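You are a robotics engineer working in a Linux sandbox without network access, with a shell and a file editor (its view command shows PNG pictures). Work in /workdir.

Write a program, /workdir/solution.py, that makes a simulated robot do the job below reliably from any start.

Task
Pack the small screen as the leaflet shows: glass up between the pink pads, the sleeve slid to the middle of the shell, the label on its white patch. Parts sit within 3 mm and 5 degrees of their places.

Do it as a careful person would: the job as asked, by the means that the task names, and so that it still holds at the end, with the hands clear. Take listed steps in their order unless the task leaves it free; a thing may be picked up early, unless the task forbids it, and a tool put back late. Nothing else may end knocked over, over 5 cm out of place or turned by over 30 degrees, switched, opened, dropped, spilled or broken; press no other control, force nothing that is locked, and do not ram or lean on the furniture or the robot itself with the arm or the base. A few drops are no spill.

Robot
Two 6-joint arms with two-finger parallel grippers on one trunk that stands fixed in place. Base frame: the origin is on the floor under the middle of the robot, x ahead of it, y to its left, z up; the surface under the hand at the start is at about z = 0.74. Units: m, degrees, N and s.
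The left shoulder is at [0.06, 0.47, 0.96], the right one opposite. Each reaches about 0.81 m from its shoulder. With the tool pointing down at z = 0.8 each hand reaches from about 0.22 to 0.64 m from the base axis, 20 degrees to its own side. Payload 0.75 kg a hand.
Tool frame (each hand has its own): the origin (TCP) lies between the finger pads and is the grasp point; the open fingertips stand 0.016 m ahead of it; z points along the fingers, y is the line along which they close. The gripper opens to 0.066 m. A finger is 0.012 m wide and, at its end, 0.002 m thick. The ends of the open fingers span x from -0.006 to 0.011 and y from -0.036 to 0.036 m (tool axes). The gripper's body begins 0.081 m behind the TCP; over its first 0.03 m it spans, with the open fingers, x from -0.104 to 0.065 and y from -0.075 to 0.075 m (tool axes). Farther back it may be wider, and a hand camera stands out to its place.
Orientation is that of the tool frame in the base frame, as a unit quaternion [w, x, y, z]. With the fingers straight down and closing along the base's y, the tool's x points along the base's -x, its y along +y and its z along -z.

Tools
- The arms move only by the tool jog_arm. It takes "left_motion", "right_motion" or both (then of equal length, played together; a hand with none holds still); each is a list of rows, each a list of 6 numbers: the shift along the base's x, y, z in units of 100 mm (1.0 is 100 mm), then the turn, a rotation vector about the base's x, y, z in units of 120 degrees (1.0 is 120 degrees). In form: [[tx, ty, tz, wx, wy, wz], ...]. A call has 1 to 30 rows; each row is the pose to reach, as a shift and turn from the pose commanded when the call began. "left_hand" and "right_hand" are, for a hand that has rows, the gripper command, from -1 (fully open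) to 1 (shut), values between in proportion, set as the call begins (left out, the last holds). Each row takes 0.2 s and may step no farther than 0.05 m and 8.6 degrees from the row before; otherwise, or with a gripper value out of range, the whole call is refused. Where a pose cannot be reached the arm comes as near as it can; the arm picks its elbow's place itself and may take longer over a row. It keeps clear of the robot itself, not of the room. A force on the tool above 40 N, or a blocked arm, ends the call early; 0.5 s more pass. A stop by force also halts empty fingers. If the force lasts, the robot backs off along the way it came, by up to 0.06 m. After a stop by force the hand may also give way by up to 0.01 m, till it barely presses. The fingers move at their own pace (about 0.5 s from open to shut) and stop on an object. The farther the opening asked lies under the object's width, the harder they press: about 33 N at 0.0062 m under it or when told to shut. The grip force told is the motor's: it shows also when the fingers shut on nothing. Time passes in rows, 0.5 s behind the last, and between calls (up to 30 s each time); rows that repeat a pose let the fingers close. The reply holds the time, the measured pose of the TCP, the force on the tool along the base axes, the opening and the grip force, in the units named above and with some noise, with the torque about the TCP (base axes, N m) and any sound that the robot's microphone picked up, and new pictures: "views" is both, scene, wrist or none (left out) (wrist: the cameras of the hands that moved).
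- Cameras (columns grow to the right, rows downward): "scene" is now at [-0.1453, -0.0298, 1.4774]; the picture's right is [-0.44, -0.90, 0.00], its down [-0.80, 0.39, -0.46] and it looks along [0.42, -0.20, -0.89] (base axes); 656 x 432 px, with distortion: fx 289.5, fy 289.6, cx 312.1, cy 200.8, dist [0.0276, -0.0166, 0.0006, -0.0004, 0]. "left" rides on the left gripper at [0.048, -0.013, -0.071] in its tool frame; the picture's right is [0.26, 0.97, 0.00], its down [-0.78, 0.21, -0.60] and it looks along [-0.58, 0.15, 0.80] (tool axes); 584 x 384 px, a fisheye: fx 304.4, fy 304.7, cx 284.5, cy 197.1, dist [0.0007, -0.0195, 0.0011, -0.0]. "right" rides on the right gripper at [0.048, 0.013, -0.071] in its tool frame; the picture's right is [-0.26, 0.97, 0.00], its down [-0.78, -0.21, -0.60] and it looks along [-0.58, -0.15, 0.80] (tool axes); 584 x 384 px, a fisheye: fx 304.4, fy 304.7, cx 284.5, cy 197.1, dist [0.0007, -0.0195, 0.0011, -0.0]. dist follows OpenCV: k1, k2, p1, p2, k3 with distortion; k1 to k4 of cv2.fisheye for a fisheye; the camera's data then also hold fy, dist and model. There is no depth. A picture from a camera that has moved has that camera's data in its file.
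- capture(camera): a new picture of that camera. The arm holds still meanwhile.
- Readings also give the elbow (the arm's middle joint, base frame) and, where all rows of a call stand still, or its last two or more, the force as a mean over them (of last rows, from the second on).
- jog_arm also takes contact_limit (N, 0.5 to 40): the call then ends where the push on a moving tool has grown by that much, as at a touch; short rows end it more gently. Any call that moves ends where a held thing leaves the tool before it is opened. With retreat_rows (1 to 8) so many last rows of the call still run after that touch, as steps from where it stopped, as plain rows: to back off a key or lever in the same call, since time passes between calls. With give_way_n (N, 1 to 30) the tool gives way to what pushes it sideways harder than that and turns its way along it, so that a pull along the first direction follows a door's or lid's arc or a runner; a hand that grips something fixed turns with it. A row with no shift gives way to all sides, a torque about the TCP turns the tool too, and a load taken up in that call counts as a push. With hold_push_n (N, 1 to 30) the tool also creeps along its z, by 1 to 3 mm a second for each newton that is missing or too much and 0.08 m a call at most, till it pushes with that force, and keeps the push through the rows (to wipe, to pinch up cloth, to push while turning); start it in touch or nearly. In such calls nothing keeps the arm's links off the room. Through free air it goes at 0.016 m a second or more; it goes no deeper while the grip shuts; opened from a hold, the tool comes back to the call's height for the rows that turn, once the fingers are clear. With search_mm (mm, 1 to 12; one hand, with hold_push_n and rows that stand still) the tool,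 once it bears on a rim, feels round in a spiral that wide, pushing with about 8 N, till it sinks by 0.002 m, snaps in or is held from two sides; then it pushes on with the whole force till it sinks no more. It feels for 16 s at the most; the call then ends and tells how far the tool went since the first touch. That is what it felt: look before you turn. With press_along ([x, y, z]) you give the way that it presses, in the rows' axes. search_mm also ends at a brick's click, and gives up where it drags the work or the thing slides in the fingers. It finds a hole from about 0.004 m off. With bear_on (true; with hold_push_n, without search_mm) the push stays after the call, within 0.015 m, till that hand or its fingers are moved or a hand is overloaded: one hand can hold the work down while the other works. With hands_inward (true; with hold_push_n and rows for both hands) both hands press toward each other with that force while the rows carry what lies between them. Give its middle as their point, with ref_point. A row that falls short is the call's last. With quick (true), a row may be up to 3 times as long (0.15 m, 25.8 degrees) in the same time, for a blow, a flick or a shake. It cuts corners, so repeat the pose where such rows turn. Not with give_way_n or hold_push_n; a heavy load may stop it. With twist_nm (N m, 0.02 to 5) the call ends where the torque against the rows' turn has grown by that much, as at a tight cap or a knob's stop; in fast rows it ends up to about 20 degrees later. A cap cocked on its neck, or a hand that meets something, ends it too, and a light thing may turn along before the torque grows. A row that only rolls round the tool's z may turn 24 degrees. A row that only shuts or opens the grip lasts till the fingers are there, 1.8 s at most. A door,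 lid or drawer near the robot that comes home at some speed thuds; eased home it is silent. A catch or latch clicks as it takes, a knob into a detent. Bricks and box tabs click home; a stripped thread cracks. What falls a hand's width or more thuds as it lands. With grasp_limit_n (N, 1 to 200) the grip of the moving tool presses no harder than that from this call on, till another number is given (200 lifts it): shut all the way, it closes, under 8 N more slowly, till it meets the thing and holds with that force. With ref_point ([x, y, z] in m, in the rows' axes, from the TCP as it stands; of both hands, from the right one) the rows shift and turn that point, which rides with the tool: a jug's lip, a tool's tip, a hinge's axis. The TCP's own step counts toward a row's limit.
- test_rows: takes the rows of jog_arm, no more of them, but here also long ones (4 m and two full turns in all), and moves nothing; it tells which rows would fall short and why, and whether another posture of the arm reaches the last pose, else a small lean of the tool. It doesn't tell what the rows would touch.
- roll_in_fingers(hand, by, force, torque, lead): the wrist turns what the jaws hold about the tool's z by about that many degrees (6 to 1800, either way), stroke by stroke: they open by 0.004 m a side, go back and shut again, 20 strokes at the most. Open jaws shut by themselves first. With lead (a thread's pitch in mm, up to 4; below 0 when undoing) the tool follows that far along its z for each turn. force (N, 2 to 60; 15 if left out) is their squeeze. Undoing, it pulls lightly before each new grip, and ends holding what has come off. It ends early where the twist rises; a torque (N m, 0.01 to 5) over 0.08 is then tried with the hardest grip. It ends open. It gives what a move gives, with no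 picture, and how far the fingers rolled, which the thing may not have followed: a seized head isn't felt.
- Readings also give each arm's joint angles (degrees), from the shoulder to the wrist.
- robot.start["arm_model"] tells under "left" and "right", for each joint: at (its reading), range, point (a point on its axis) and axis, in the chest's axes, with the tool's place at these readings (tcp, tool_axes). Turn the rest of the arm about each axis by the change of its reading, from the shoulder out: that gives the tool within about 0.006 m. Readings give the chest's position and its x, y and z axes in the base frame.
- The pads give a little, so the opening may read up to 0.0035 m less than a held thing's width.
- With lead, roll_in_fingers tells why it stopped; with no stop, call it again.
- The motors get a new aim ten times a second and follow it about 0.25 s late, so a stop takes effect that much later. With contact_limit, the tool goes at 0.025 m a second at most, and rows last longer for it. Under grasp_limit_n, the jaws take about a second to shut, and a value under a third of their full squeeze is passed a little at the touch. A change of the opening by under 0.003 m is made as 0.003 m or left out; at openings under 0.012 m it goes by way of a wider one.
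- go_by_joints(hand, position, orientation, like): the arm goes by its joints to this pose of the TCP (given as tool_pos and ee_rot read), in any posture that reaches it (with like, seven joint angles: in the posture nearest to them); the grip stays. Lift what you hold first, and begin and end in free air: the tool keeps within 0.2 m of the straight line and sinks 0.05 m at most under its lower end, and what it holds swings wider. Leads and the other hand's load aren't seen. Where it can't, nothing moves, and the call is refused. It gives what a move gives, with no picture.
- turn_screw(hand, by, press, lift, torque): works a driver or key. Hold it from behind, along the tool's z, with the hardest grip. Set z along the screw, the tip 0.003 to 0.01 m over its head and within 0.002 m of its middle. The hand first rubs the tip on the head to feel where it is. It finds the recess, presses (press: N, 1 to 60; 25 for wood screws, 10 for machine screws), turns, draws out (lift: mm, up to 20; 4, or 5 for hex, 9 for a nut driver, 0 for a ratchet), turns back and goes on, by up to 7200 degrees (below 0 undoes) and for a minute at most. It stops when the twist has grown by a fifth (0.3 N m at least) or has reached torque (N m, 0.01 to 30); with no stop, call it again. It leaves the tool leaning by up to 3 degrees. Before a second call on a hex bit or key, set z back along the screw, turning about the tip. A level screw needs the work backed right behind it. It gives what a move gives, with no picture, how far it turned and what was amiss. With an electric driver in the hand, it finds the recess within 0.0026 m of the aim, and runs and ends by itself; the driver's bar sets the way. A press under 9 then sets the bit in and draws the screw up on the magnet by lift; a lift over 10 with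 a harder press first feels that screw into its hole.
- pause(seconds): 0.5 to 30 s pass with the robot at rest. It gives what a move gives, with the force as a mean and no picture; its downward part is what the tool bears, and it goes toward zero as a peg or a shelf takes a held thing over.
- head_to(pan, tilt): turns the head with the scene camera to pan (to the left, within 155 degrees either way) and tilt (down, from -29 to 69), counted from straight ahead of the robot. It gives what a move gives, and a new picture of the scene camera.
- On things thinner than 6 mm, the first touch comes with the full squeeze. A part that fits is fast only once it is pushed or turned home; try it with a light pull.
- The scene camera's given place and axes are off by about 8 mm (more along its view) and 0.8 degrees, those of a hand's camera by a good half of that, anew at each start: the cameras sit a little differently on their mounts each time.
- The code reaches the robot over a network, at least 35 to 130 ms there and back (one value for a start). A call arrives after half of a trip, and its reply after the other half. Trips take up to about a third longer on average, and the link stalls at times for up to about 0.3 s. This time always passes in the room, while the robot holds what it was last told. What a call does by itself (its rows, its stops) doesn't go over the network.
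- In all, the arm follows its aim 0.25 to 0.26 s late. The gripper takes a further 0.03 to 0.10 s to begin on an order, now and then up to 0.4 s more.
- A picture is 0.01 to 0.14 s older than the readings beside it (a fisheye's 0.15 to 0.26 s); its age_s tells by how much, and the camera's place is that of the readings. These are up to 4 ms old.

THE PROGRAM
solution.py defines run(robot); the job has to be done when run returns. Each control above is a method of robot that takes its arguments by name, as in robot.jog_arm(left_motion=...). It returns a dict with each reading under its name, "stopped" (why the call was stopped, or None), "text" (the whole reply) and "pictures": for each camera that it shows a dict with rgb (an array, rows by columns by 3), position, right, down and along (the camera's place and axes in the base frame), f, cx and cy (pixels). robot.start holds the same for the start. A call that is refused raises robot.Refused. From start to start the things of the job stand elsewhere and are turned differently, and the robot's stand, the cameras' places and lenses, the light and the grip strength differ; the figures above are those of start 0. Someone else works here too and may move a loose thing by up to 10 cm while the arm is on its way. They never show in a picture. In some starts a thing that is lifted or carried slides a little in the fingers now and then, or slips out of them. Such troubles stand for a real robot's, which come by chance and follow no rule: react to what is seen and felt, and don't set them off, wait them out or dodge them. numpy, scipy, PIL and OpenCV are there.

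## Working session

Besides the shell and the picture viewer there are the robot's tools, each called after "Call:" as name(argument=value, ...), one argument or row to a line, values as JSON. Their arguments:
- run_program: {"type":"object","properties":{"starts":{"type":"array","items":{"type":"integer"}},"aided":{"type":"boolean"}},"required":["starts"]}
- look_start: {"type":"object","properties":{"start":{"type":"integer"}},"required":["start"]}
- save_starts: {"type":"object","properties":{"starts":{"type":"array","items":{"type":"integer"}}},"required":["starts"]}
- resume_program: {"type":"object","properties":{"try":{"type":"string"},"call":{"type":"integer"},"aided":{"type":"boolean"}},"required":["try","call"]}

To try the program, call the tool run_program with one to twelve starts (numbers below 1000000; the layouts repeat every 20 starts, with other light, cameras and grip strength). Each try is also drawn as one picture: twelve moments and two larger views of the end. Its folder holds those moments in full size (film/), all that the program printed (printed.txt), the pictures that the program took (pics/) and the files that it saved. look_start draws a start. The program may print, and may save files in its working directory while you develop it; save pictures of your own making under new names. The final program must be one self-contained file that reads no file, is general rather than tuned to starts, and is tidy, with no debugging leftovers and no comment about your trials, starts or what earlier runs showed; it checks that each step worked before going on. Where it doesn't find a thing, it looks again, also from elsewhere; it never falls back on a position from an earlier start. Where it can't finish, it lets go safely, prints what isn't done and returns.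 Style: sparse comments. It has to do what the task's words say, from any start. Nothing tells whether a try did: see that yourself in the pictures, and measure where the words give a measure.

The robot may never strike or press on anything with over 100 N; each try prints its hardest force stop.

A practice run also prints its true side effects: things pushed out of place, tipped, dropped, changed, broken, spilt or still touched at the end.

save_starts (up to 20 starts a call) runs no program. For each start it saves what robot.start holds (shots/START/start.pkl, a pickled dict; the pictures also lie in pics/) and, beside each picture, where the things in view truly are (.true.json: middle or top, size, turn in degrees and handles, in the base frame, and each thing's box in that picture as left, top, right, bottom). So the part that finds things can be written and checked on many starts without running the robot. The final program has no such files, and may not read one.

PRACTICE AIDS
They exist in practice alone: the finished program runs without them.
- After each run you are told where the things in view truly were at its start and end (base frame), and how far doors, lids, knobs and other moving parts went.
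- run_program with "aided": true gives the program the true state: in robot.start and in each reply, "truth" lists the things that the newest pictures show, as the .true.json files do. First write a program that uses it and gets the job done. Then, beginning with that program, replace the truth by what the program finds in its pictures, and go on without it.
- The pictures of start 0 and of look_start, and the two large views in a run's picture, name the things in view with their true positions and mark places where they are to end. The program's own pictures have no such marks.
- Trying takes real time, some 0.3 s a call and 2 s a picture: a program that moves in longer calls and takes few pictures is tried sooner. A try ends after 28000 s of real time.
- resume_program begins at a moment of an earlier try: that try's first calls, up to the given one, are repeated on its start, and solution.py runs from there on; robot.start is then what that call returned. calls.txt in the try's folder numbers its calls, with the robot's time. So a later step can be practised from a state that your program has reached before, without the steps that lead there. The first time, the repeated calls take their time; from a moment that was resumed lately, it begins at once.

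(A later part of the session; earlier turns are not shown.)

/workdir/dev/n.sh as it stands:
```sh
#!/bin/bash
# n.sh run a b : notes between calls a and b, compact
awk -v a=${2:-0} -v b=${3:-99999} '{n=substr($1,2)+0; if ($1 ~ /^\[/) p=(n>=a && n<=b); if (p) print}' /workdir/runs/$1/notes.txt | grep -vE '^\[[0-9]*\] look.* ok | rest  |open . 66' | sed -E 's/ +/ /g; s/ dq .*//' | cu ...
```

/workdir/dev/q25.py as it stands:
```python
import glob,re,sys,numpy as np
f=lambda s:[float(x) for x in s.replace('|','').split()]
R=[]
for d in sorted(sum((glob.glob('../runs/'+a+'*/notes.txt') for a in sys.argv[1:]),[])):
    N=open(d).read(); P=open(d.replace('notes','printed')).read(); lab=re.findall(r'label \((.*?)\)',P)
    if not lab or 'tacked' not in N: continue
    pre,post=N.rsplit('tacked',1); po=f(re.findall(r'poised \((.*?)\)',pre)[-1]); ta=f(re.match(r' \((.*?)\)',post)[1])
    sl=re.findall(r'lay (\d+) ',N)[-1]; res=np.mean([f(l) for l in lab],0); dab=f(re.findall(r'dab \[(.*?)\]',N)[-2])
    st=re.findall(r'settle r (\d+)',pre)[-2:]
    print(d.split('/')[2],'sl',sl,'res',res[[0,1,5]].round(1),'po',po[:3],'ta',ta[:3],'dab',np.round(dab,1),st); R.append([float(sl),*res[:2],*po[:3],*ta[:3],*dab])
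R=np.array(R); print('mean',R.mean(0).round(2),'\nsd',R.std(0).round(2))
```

```bash
cd /workdir/dev; python q25.py 100; python q26.py 100; ./n.sh 100_start146 0 9999 | grep -v "hyp\|settle\|sink\|open\|shove" | awk '/TROUBLE/{c++} c>=1' | grep -v "first pad\|second pad\| screen\|gate\|down\|seat" | head -100 | cut -c1-125
```

```text
100_start140 sl 40 res [-1.  -1.7  1. ] po [-1.0, -1.4, 0.7] ta [-1.0, -1.9, 0.8] dab [-2.6 -0.7  2.9] ['5', '0']
100_start141 sl 40 res [ 0.  -0.3 -1. ] po [0.5, -0.2, -0.8] ta [0.7, -0.1, -1.0] dab [-1.8 -0.9  1.4] ['3', '0']
100_start142 sl 40 res [0.  1.2 0. ] po [-0.3, 0.9, -1.0] ta [0.2, 1.2, -0.8] dab [-3.8  0.5  2.4] ['1', '6']
100_start144 sl 40 res [ 0.5  0.8 -2. ] po [-0.0, 0.6, 0.4] ta [0.9, 1.5, 1.3] dab [-1.6  0.7  1.9] ['14', '0']
100_start145 sl 40 res [ 0.   0.2 -1. ] po [-0.2, -0.3, 0.3] ta [0.3, 0.0, 0.6] dab [-1.6 -0.9  2.3] ['10', '0']
100_start146 sl 40 res [-0.8  1.   0. ] po [-0.2, 0.4, 0.3] ta [0.1, 0.9, 0.3] dab [-3.6  0.1  2.7] ['9', '0']
100_start148 sl 40 res [-0.2 -0.3 -1. ] po [-0.2, -0.2, 0.2] ta [-0.2, -0.2, 0.5] dab [-3.8  0.2  2.4] ['9', '0']
100_start150 sl 40 res [-0.5 -0.2  1. ] po [0.0, 0.1, -0.6] ta [0.2, 0.0, -0.3] dab [-1.9 -0.2  2.9] ['8', '0']
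100_start151 sl 40 res [1.  0.5 0. ] po [0.7, 0.3, -0.4] ta [0.7, 0.4, -0.4] dab [-0.6 -0.4  2.5] ['2', '0']
100_start153 sl 40 res [ 0.  -1.5  0. ] po [-0.3, -1.4, 0.5] ta [-0.4, -1.4, 1.2] dab [-3.1 -0.4  2.9] ['2', '2']
100_start156 sl 40 res [-0.5  0.4  2.5] po [-0.3, 1.4, -0.5] ta [-0.2, 1.2, -0.3] dab [-3.2 -0.8  2.8] ['7', '1']
100_start159 sl 40 res [-1.   1.8 -1.5] po [-0.9, 1.4, -1.5] ta [-0.3, 0.7, -0.4] dab [-1.9 -0.1  2.5] ['6', '9']
mean [40.   -0.2   0.15 -0.18  0.13 -0.2   0.08  0.19  0.12 -2.47 -0.22  2.46] 
sd [0.   0.56 0.99 0.46 0.88 0.66 0.52 0.99 0.73 0.99 0.51 0.43]
100_start148 second pad ok [-47.5, 0.2, 16.3] [-2.0, -0.4, 13.4] minz 16.3 [(0.0, 12)] 
100_start151 second pad ok [-47.7, 0.0, 16.4] [-0.8, -1.5, 13.5] minz 15.4 [(0.0, 12)] 
100_start156 second pad ok [-48.2, 0.2, 15.2] [-1.1, -0.1, 13.8] minz 15.2 [(1.0, 28)] 
100_start159 first pad FAIL [-48.7, -0.3, 15.3] [-0.9, -0.3, 8.3] minz 15.3 [(0.69, 26)]  1.00 1.00 0.00 1.00 1.00 1.00 1.00
first pad 13 1 mean [-4.708e+01 -3.000e-02 -3.250e+00  3.200e-01  5.810e+00  1.586e+01] sd [0.57 0.23 1.41 1.64 1.08 0.43]
screen 12 0 mean [-4.724e+01 -3.000e-02 -1.950e+00 -1.600e-01  1.030e+01  1.610e+01] sd [0.32 0.21 0.53 0.41 1.17 0.46]
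second pad 12 0 mean [-4.768e+01  1.000e-02 -1.400e+00 -1.200e-01  1.325e+01  1.567e+01] sd [0.27 0.14 1.08 0.53 0.76 0.49]
[304] TROUBLE the right arm was stopped: stopped in row 8 (right hand): the held thing left the tool; the commanded pose is n
[310] r block q 0.92 n 233 d 238 chi 1.8 inn (0.3 0.1 -0.5 | -0.3 0.1 -0.1) (366.7 -394.3 740.0 | -0.0 0.0 0.9)
[310] r sleeve q 1.00 n 172 d 220 chi 0.5 inn (-0.2 -0.2 -0.5 | -0.2 -0.1 -0.0) (451.7 -278.2 740.0 | -0.0 -0.0 97.8)
[316] l shell q 0.99 n 100 d 197 chi 1.2 inn (-47.5 -10.8 0.0 | 0.4 0.1 -4.8) (339.8 -117.4 740.0 | 0.0 0.0 -57.7)
[322] r shell q 0.98 n 102 d 161 chi 1.4 inn (-0.9 0.1 0.6 | 0.0 0.3 0.1) (339.9 -117.1 740.0 | 0.0 0.0 -57.7)
[325] r sleeve q 1.00 n 153 d 296 chi 5.2 inn (-0.3 -0.3 1.3 | -0.6 0.6 -0.1) (452.3 -278.3 740.0 | -0.0 0.0 97.8)
[325] r shell q 0.89 n 101 d 142 chi 3.2 inn (0.0 -0.0 -0.1 | 0.0 0.5 -0.1) (340.1 -116.8 740.0 | -0.0 0.0 -57.7)
[334] load shell q 0.87 n 87 inn (-0.1 0.1 -0.3 | 0.1 0.1 -0.2) grip (-25.4 -0.1 1.9 | -179.7 0.4 180.0)
[337] load shell q 0.86 n 83 inn (0.0 0.0 -0.0 | 0.0 0.0 0.0) grip (-25.4 -0.2 1.9 | -179.7 0.4 180.0)
[337] r sleeve q 0.99 n 143 d 244 chi 6.6 inn (1.5 -0.4 -0.4 | -0.5 0.2 0.1) (452.1 -278.3 740.0 | -0.0 0.0 97.8)
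[346] r sleeve q 1.00 n 181 d 254 chi 7.0 inn (-0.7 0.7 0.3 | -0.3 0.4 -0.2) (452.0 -278.3 740.0 | -0.0 0.0 97.8)
[346] r shell q 0.94 n 101 d 142 chi 3.9 inn (-0.7 1.7 0.1 | -0.1 0.5 0.1) (380.4 -148.6 740.0 | -0.0 0.0 -53.0)
[346] line (-138.2 -53.4 0.0 | -0.0 0.0 29.2) -245.40176389821113 -44.19755833633688
[352] r shell q 0.90 n 70 d 245 chi 11.1 inn (1.8 -0.4 1.1 | -0.8 0.9 0.4) (380.6 -148.9 740.0 | -0.0 0.0 -53.0)
[352] r sleeve q 0.95 n 182 d 157 chi 5.5 inn (1.3 0.1 -0.6 | 0.3 0.3 0.0) (452.0 -278.0 740.0 | -0.0 0.0 97.8)
[355] r shell q 0.97 n 59 d 232 chi 10.1 inn (10.2 -5.2 6.4 | 1.1 -1.8 -1.8) (380.6 -149.1 739.9 | 0.0 0.1 -53.0)
[355] r sleeve q 0.96 n 182 d 135 chi 5.9 inn (0.5 0.4 0.1 | 0.2 0.2 -0.1) (451.8 -278.0 740.1 | -0.0 0.0 97.8)
[363] load sleeve q 0.98 n 162 inn (0.4 0.1 0.2 | -0.2 0.2 0.2) grip (-10.6 -0.0 4.3 | 179.7 0.2 -179.8)
[370] load sleeve q 1.00 n 162 inn (0.0 -0.0 -0.0 | -0.0 0.0 0.0) grip (-10.6 -0.0 4.3 | 179.7 0.2 -179.8)
[370] r shell q 1.00 n 68 d 206 chi 3.0 inn (-2.5 0.4 1.0 | 0.2 -0.5 0.1) (380.5 -149.1 739.9 | 0.0 0.1 -53.0)
[376] r shell q 0.93 n 80 d 216 chi 1.6 inn (-1.5 0.1 0.7 | 0.2 -0.0 -0.0) (380.3 -149.1 739.9 | 0.0 0.1 -53.0)
[376] r sleeve q 0.87 n 182 d 139 chi 1.9 inn (0.3 0.5 -0.8 | -0.0 -0.2 0.1) (310.4 -54.7 740.0 | 0.0 -0.0 -53.0)
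[383] l shell q 0.91 n 110 d 223 chi 16.7 inn (1.8 0.1 -1.4 | 0.0 1.0 0.1) (381.8 -149.7 739.9 | 0.0 0.1 -53.0)
[383] line (117.8 -1.0 -0.0 | 0.0 0.1 -0.0) 12.95215186650394 0.9971028532586836
[383] offset (117.8 -1.0 -0.0 | 0.0 0.1 -0.0)
[383] lane (-117.8 1.0 -0.0 | -0.0 -0.1 -0.0) (34.0 -0.0 18.6 | 180.0 20.0 -0.0) (-62.4 0.0 4.9 | 180.0 -20.0 -0.0)
[386] l shell q 0.97 n 75 d 265 chi 2.5 inn (-2.4 0.1 0.6 | 0.1 0.2 0.1) (381.8 -149.8 740.0 | 0.0 0.1 -53.1)
[386] l sleeve q 0.90 n 182 d 177 chi 1.3 inn (-0.4 0.0 -0.4 | -0.2 -0.1 -0.1) (311.7 -55.0 740.0 | -0.0 -0.0 -53.1)
[394] press (-2.0 -0.8 1.0 | 0.3 0.3 0.4) [-1.6, 4.5, 6.0]
[397] r shell q 1.00 n 44 d 166 chi 2.5 inn (-1.0 -0.2 -0.0 | 0.1 -0.7 0.0) (381.9 -149.8 740.0 | 0.0 0.1 -53.1)
[400] lane (-117.8 1.0 -0.0 | -0.0 -0.1 0.0)
[401] push 100 (-100.5 -0.2 -1.2 | 0.3 0.0 0.2) holder (-0.1 0.0 0.0 | -0.0 0.0 0.0) [4.4, 1.3, -2.7] [-0.7, 1.4, 6.8]
[402] push 85 (-86.0 0.1 -2.6 | 0.4 0.1 0.1) holder (-0.2 0.0 -0.0 | -0.0 0.0 0.0) [3.5, 1.8, -1.7] [-1.7, 1.8, 6.4]
[403] push 65 (-65.8 0.5 -1.0 | 0.2 -0.1 0.2) holder (-0.2 0.0 -0.0 | -0.0 0.0 0.0) [3.9, 1.9, -2.8] [-0.5, 2.3, 6.0]
[404] push 45 (-54.7 -1.9 -1.6 | 0.0 0.2 -0.7) holder (-0.3 0.0 -0.0 | -0.0 0.0 0.0) [5.3, -0.1, -2.9] [-1.4, 2.8, 7.1]
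[405] push 25 (-53.6 -5.7 -3.0 | -0.1 0.8 -2.4) holder (0.2 0.0 0.0 | -0.0 0.0 0.0) [6.9, -6.3, -1.2] [-1.8, 4.0, 8.3]
[406] push 12 (-37.9 -9.0 -1.0 | -0.7 1.2 -1.8) holder (0.8 0.0 0.0 | -0.0 0.0 0.0) [4.6, -6.6, -0.8] [-2.7, 5.0, 7.4]
[407] push 5 (-28.9 -5.2 -3.4 | 0.0 0.9 -1.9) holder (1.1 0.0 -0.0 | -0.0 0.0 0.0) [4.3, -7.3, 1.1] [-4.0, 4.4, 8.5]
[409] r shell q 1.00 n 33 d 114 chi 37.8 inn (3.6 -7.5 -0.7 | 1.5 0.4 -1.4) (331.0 -75.3 740.6 | -0.0 -0.0 126.6)
[409] look right ['sleeve'] MISSING q 0.23 n 26 (364.7 -127.9 742.8 | -179.7 -19.0 124.9)
[431] r shell q 0.94 n 66 d 224 chi 37.0 inn (6.2 11.5 -0.0 | -0.6 0.2 0.6) (321.2 -55.1 740.6 | -0.0 -0.0 -52.8)
[431] r sleeve q 0.81 n 129 d 202 chi 545.2 inn (-36.6 -61.1 -0.9 | -0.2 -0.1 74.6) REJECTED
[431] r sleeve q 0.81 n 129 d 202 chi 0.8 inn (-2.0 0.4 -0.9 | -0.2 -0.1 -2.8) (239.0 -63.6 740.0 | 0.0 0.0 21.2)
[434] r sleeve q 0.87 n 132 d 199 chi 1.6 inn (0.3 -0.6 -0.0 | 0.1 0.2 -0.0) (239.4 -63.8 740.0 | 0.0 0.0 21.3)
[434] r shell q 0.94 n 63 d 243 chi 5097.5 inn (-80.0 21.3 0.2 | 1.2 0.6 -74.8) REJECTED
[434] r shell q 0.94 n 63 d 243 chi 3.7 inn (1.7 2.0 0.8 | 1.2 0.6 0.4) (321.8 -54.7 740.0 | 0.0 0.0 127.0)
[434] TROUBLE the sleeve is not at the shell's middle
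[437] r shell q 0.94 n 66 d 262 chi 2.3 inn (0.2 0.6 1.1 | -0.3 -1.2 0.9) (322.0 -54.8 740.0 | 0.0 0.0 127.0)
[437] r sleeve q 0.73 n 180 d 218 chi 2.9 inn (0.1 0.5 -0.3 | 0.4 0.2 0.1) (239.3 -63.7 740.0 | 0.0 0.0 21.3)
[443] l shell q 0.98 n 66 d 220 chi 3.1 inn (1.1 0.3 1.4 | 1.5 0.1 0.1) (321.8 -54.5 740.0 | 0.0 0.0 127.0)
[443] line (-80.2 21.8 0.1 | -0.0 0.0 -74.3) -27.06768813913471 25.047368651129208
[450] r sleeve q 0.82 n 165 d 155 chi 3.3 inn (1.2 0.1 -0.1 | -0.7 -0.0 -0.2) (239.4 -63.1 740.0 | -0.0 0.0 21.2)
[453] r sleeve q 0.85 n 165 d 134 chi 1.3 inn (0.3 -0.1 0.3 | -0.5 0.0 0.0) (239.4 -63.0 740.0 | -0.0 0.0 21.2)
[460] load sleeve q 0.84 n 147 inn (-0.0 -0.0 0.4 | -0.2 -0.3 -0.1) grip (10.2 0.0 3.9 | -179.8 0.4 -0.2)
[465] load sleeve q 0.91 n 161 inn (0.0 0.0 0.0 | 0.1 0.0 -0.0) grip (10.2 0.0 3.8 | -179.8 0.4 -0.2)
[473] r sleeve q 0.93 n 182 d 138 chi 2.1 inn (0.1 -0.0 -0.4 | -0.5 -0.3 0.1) (394.9 -147.4 740.0 | -0.0 -0.0 -52.9)
[480] look left ['shell'] MISSING q 0.00 n 94 (284.4 -54.5 850.0 | -179.7 0.2 180.0)
[483] look left ['shell'] MISSING q 0.01 n 102 (259.9 -43.5 918.7 | 180.0 -0.1 170.2)
[486] l shell q 0.97 n 65 d 411 chi 2263.9 inn (-198.3 22.7 0.9 | -1.6 -0.6 -73.7) REJECTED
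[486] l shell q 0.97 n 65 d 411 chi 2.1 inn (-0.5 4.1 0.9 | -1.6 -0.6 5.3) (423.7 -226.5 740.0 | -0.0 0.0 52.2)
[486] TROUBLE the shell has moved
[491] r shell q 0.97 n 59 d 249 chi 2.6 inn (1.9 0.5 0.9 | -0.1 -0.1 0.3) (424.4 -225.3 740.0 | -0.0 -0.0 52.4)
[491] r sleeve q 0.95 n 179 d 220 chi 2.4 inn (0.4 -0.9 -0.8 | -0.1 0.2 0.1) (394.6 -147.8 740.0 | -0.0 -0.0 -52.9)
[498] l sleeve q 0.88 n 142 d 164 chi 1.3 inn (-0.1 0.9 -0.1 | -0.1 -0.0 -0.1) (394.8 -147.6 740.0 | -0.0 -0.0 -52.9)
[498] l shell q 0.97 n 64 d 219 chi 2.4 inn (0.2 0.1 0.4 | -0.6 -0.0 -0.2) (425.1 -224.7 740.0 | -0.0 -0.0 52.2)
[503] r sleeve q 0.89 n 36 d 196 chi 0.8 inn (-0.6 -0.3 -0.3 | 0.1 -0.1 0.0) (394.6 -147.5 740.0 | -0.0 -0.0 -52.9)
[503] r shell q 0.93 n 87 d 163 chi 6.3 inn (0.1 0.3 1.1 | 1.0 0.4 0.3) (425.0 -224.4 740.1 | -0.0 -0.0 52.3)
[506] r shell q 0.88 n 80 d 140 chi 7.9 inn (-1.0 0.1 0.9 | 0.8 -0.3 0.3) (424.9 -224.5 740.1 | -0.0 -0.0 52.4)
[515] load shell q 0.89 n 72 inn (0.5 0.4 0.7 | 0.5 -0.7 0.5) grip (-25.7 -0.1 2.8 | -179.4 -0.5 179.6)
[521] load shell q 0.84 n 92 inn (-0.4 -0.1 -0.8 | 0.6 2.2 -0.2) grip (-25.5 -0.1 2.7 | -178.9 1.7 179.9)
[529] r shell q 0.87 n 105 d 135 chi 776.7 inn (-1.0 1.2 10.0 | 4.4 7.3 0.5) REJECTED
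[529] r shell q 0.87 n 105 d 135 chi 775.0 inn (-7.4 4.6 10.0 | 4.4 7.3 -0.9) (463.0 -270.7 740.1 | 0.0 0.2 -60.7)
[529] line (139.3 -19.8 0.3 | 0.0 0.2 -7.8) 36.28852506278723 7.203147352262933
[533] look right ['sleeve'] MISSING q 0.02 n 165 (388.0 -140.6 797.6 | 179.9 -0.9 127.5)
[536] r sleeve q 0.92 n 108 d 196 chi 954.9 inn (70.5 53.9 -0.9 | 0.6 -0.7 -37.7) REJECTED
[536] r sleeve q 0.92 n 108 d 196 chi 3.4 inn (-0.1 3.1 -1.0 | 0.6 -0.7 -6.6) (479.6 -170.7 740.0 | 0.0 -0.0 -90.3)
[537] TROUBLE the sleeve is not where it was
[540] r sleeve q 0.90 n 175 d 224 chi 6.0 inn (0.4 2.0 -1.7 | 0.4 -0.6 -0.3) (480.3 -170.8 740.0 | 0.0 -0.0 -90.4)
[546] l sleeve q 0.92 n 175 d 290 chi 1.9 inn (-0.1 1.4 0.4 | 0.5 0.2 0.0) (480.5 -170.7 740.0 | 0.0 -0.0 -90.4)
[546] l shell q 0.69 n 89 d 299 chi 75.2 inn (5.7 7.0 -3.3 | 3.4 1.0 0.1) REJECTED
[546] l shell q 0.76 n 86 d 296 chi 281.8 inn (2.7 7.0 1.7 | 2.2 3.4 -2.8) REJECTED
[546] l shell q 0.76 n 86 d 296 chi 48.5 inn (-1.8 1.6 1.8 | 2.2 3.7 -3.4) (472.6 -270.8 740.0 | 0.0 0.0 -64.5)
[546] line (99.8 -7.6 -0.0 | -0.0 0.0 25.8) -13.49699151931174 29.436814580078796
[552] r sleeve q 0.69 n 182 d 158 chi 7.3 inn (-0.7 -0.3 -1.2 | 0.3 -0.5 -0.3) (480.7 -170.7 740.0 | 0.0 -0.0 -90.4)
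[555] r sleeve q 0.70 n 182 d 137 chi 8.3 inn (-0.1 -0.6 -0.7 | -0.1 -0.7 -0.1) (480.5 -170.6 740.0 | 0.0 -0.0 -90.4)
[573] load sleeve q 0.72 n 162 inn (0.7 -0.2 0.1 | -0.5 -0.5 -0.8) grip (-9.9 0.1 3.8 | 179.5 -0.7 -179.0)
[578] load sleeve q 0.93 n 163 inn (-0.1 0.0 0.1 | 0.1 0.2 -0.1) grip (-9.8 0.0 3.7 | 179.6 -0.5 -178.9)
[586] r sleeve q 0.92 n 182 d 139 chi 3.9 inn (0.5 0.0 -0.5 | -0.2 -0.6 -0.0) (421.5 -165.9 740.0 | -0.0 -0.0 -64.4)
[594] l sleeve q 0.92 n 146 d 257 chi 2.6 inn (0.2 0.7 -0.2 | -0.0 -0.4 0.3) (421.9 -165.8 740.0 | -0.0 -0.0 -64.2)
[594] l shell q 0.92 n 103 d 283 chi 7916.3 inn (-3.3 -24.4 2.7 | 0.1 1.8 23.9) REJECTED
[594] l shell q 0.92 n 103 d 283 chi 13.5 inn (-3.2 -0.1 2.6 | 0.1 1.8 1.4) (450.4 -279.1 740.0 | 0.0 0.0 -40.7)
[594] TROUBLE the shell has moved
[599] r sleeve q 0.87 n 175 d 220 chi 1.4 inn (0.5 0.1 -1.0 | -0.1 -0.2 -0.2) (422.0 -165.9 740.0 | -0.0 -0.0 -64.2)
[606] l sleeve q 0.90 n 170 d 266 chi 1.8 inn (0.0 0.2 -0.4 | 0.1 -0.9 -0.3) (422.0 -165.9 740.0 | -0.0 -0.0 -64.2)
[606] l shell q 0.89 n 122 d 292 chi 9.0 inn (-1.6 -0.3 1.6 | 0.4 1.4 -0.2) (450.3 -279.2 740.0 | 0.0 0.0 -40.9)
[611] r block q 1.00 n 46 d 229 chi 1.7 inn (0.4 0.9 0.8 | -1.0 -0.1 0.3) (364.9 -396.9 740.0 | -0.0 -0.0 0.6)
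[611] r shell q 0.98 n 98 d 161 chi 25.4 inn (-3.2 -0.7 0.2 | -0.3 0.3 0.1) (448.8 -278.3 740.0 | -0.0 0.0 -41.0)
[614] r shell q 0.90 n 101 d 142 chi 2.1 inn (-0.4 -0.3 0.3 | -0.3 0.2 -0.0) (448.8 -278.3 740.0 | -0.0 0.0 -41.0)
[624] TROUBLE the right arm was stopped: stopped in row 5 (right hand): the held thing left the tool; the commanded pose is n
[629] r sleeve q 0.88 n 176 d 220 chi 6.3 inn (1.7 1.3 -0.8 | 0.1 -0.3 -0.1) (421.5 -165.4 740.0 | -0.0 -0.0 -64.4)
```

```bash
cd /workdir; ls; wc -l src/*.py; cat final.sh; ls runs 2>/dev/null | tail -5
```

```text
__pycache__
build.sh
dev
final.sh
pics
runs
shots
solution.py
src
start0
tab.py
v
   198 src/p1_geometry.py
   298 src/p2_vision.py
   239 src/p3_arm.py
   386 src/p4_world.py
   141 src/p5_task.py
   785 src/p6_job.py
  2047 total
#!/bin/bash
cd /workdir; cat src/p*.py | grep -v '^ *note(\|#dev$' > solution.py; python -m py_compile solution.py && wc -l solution.py
python -m pyflakes solution.py 2>/dev/null; awk 'length>120{print FILENAME": "FNR": "length}' solution.py | tr '\n' ' '
100_start150
100_start151
100_start153
100_start156
100_start159
```

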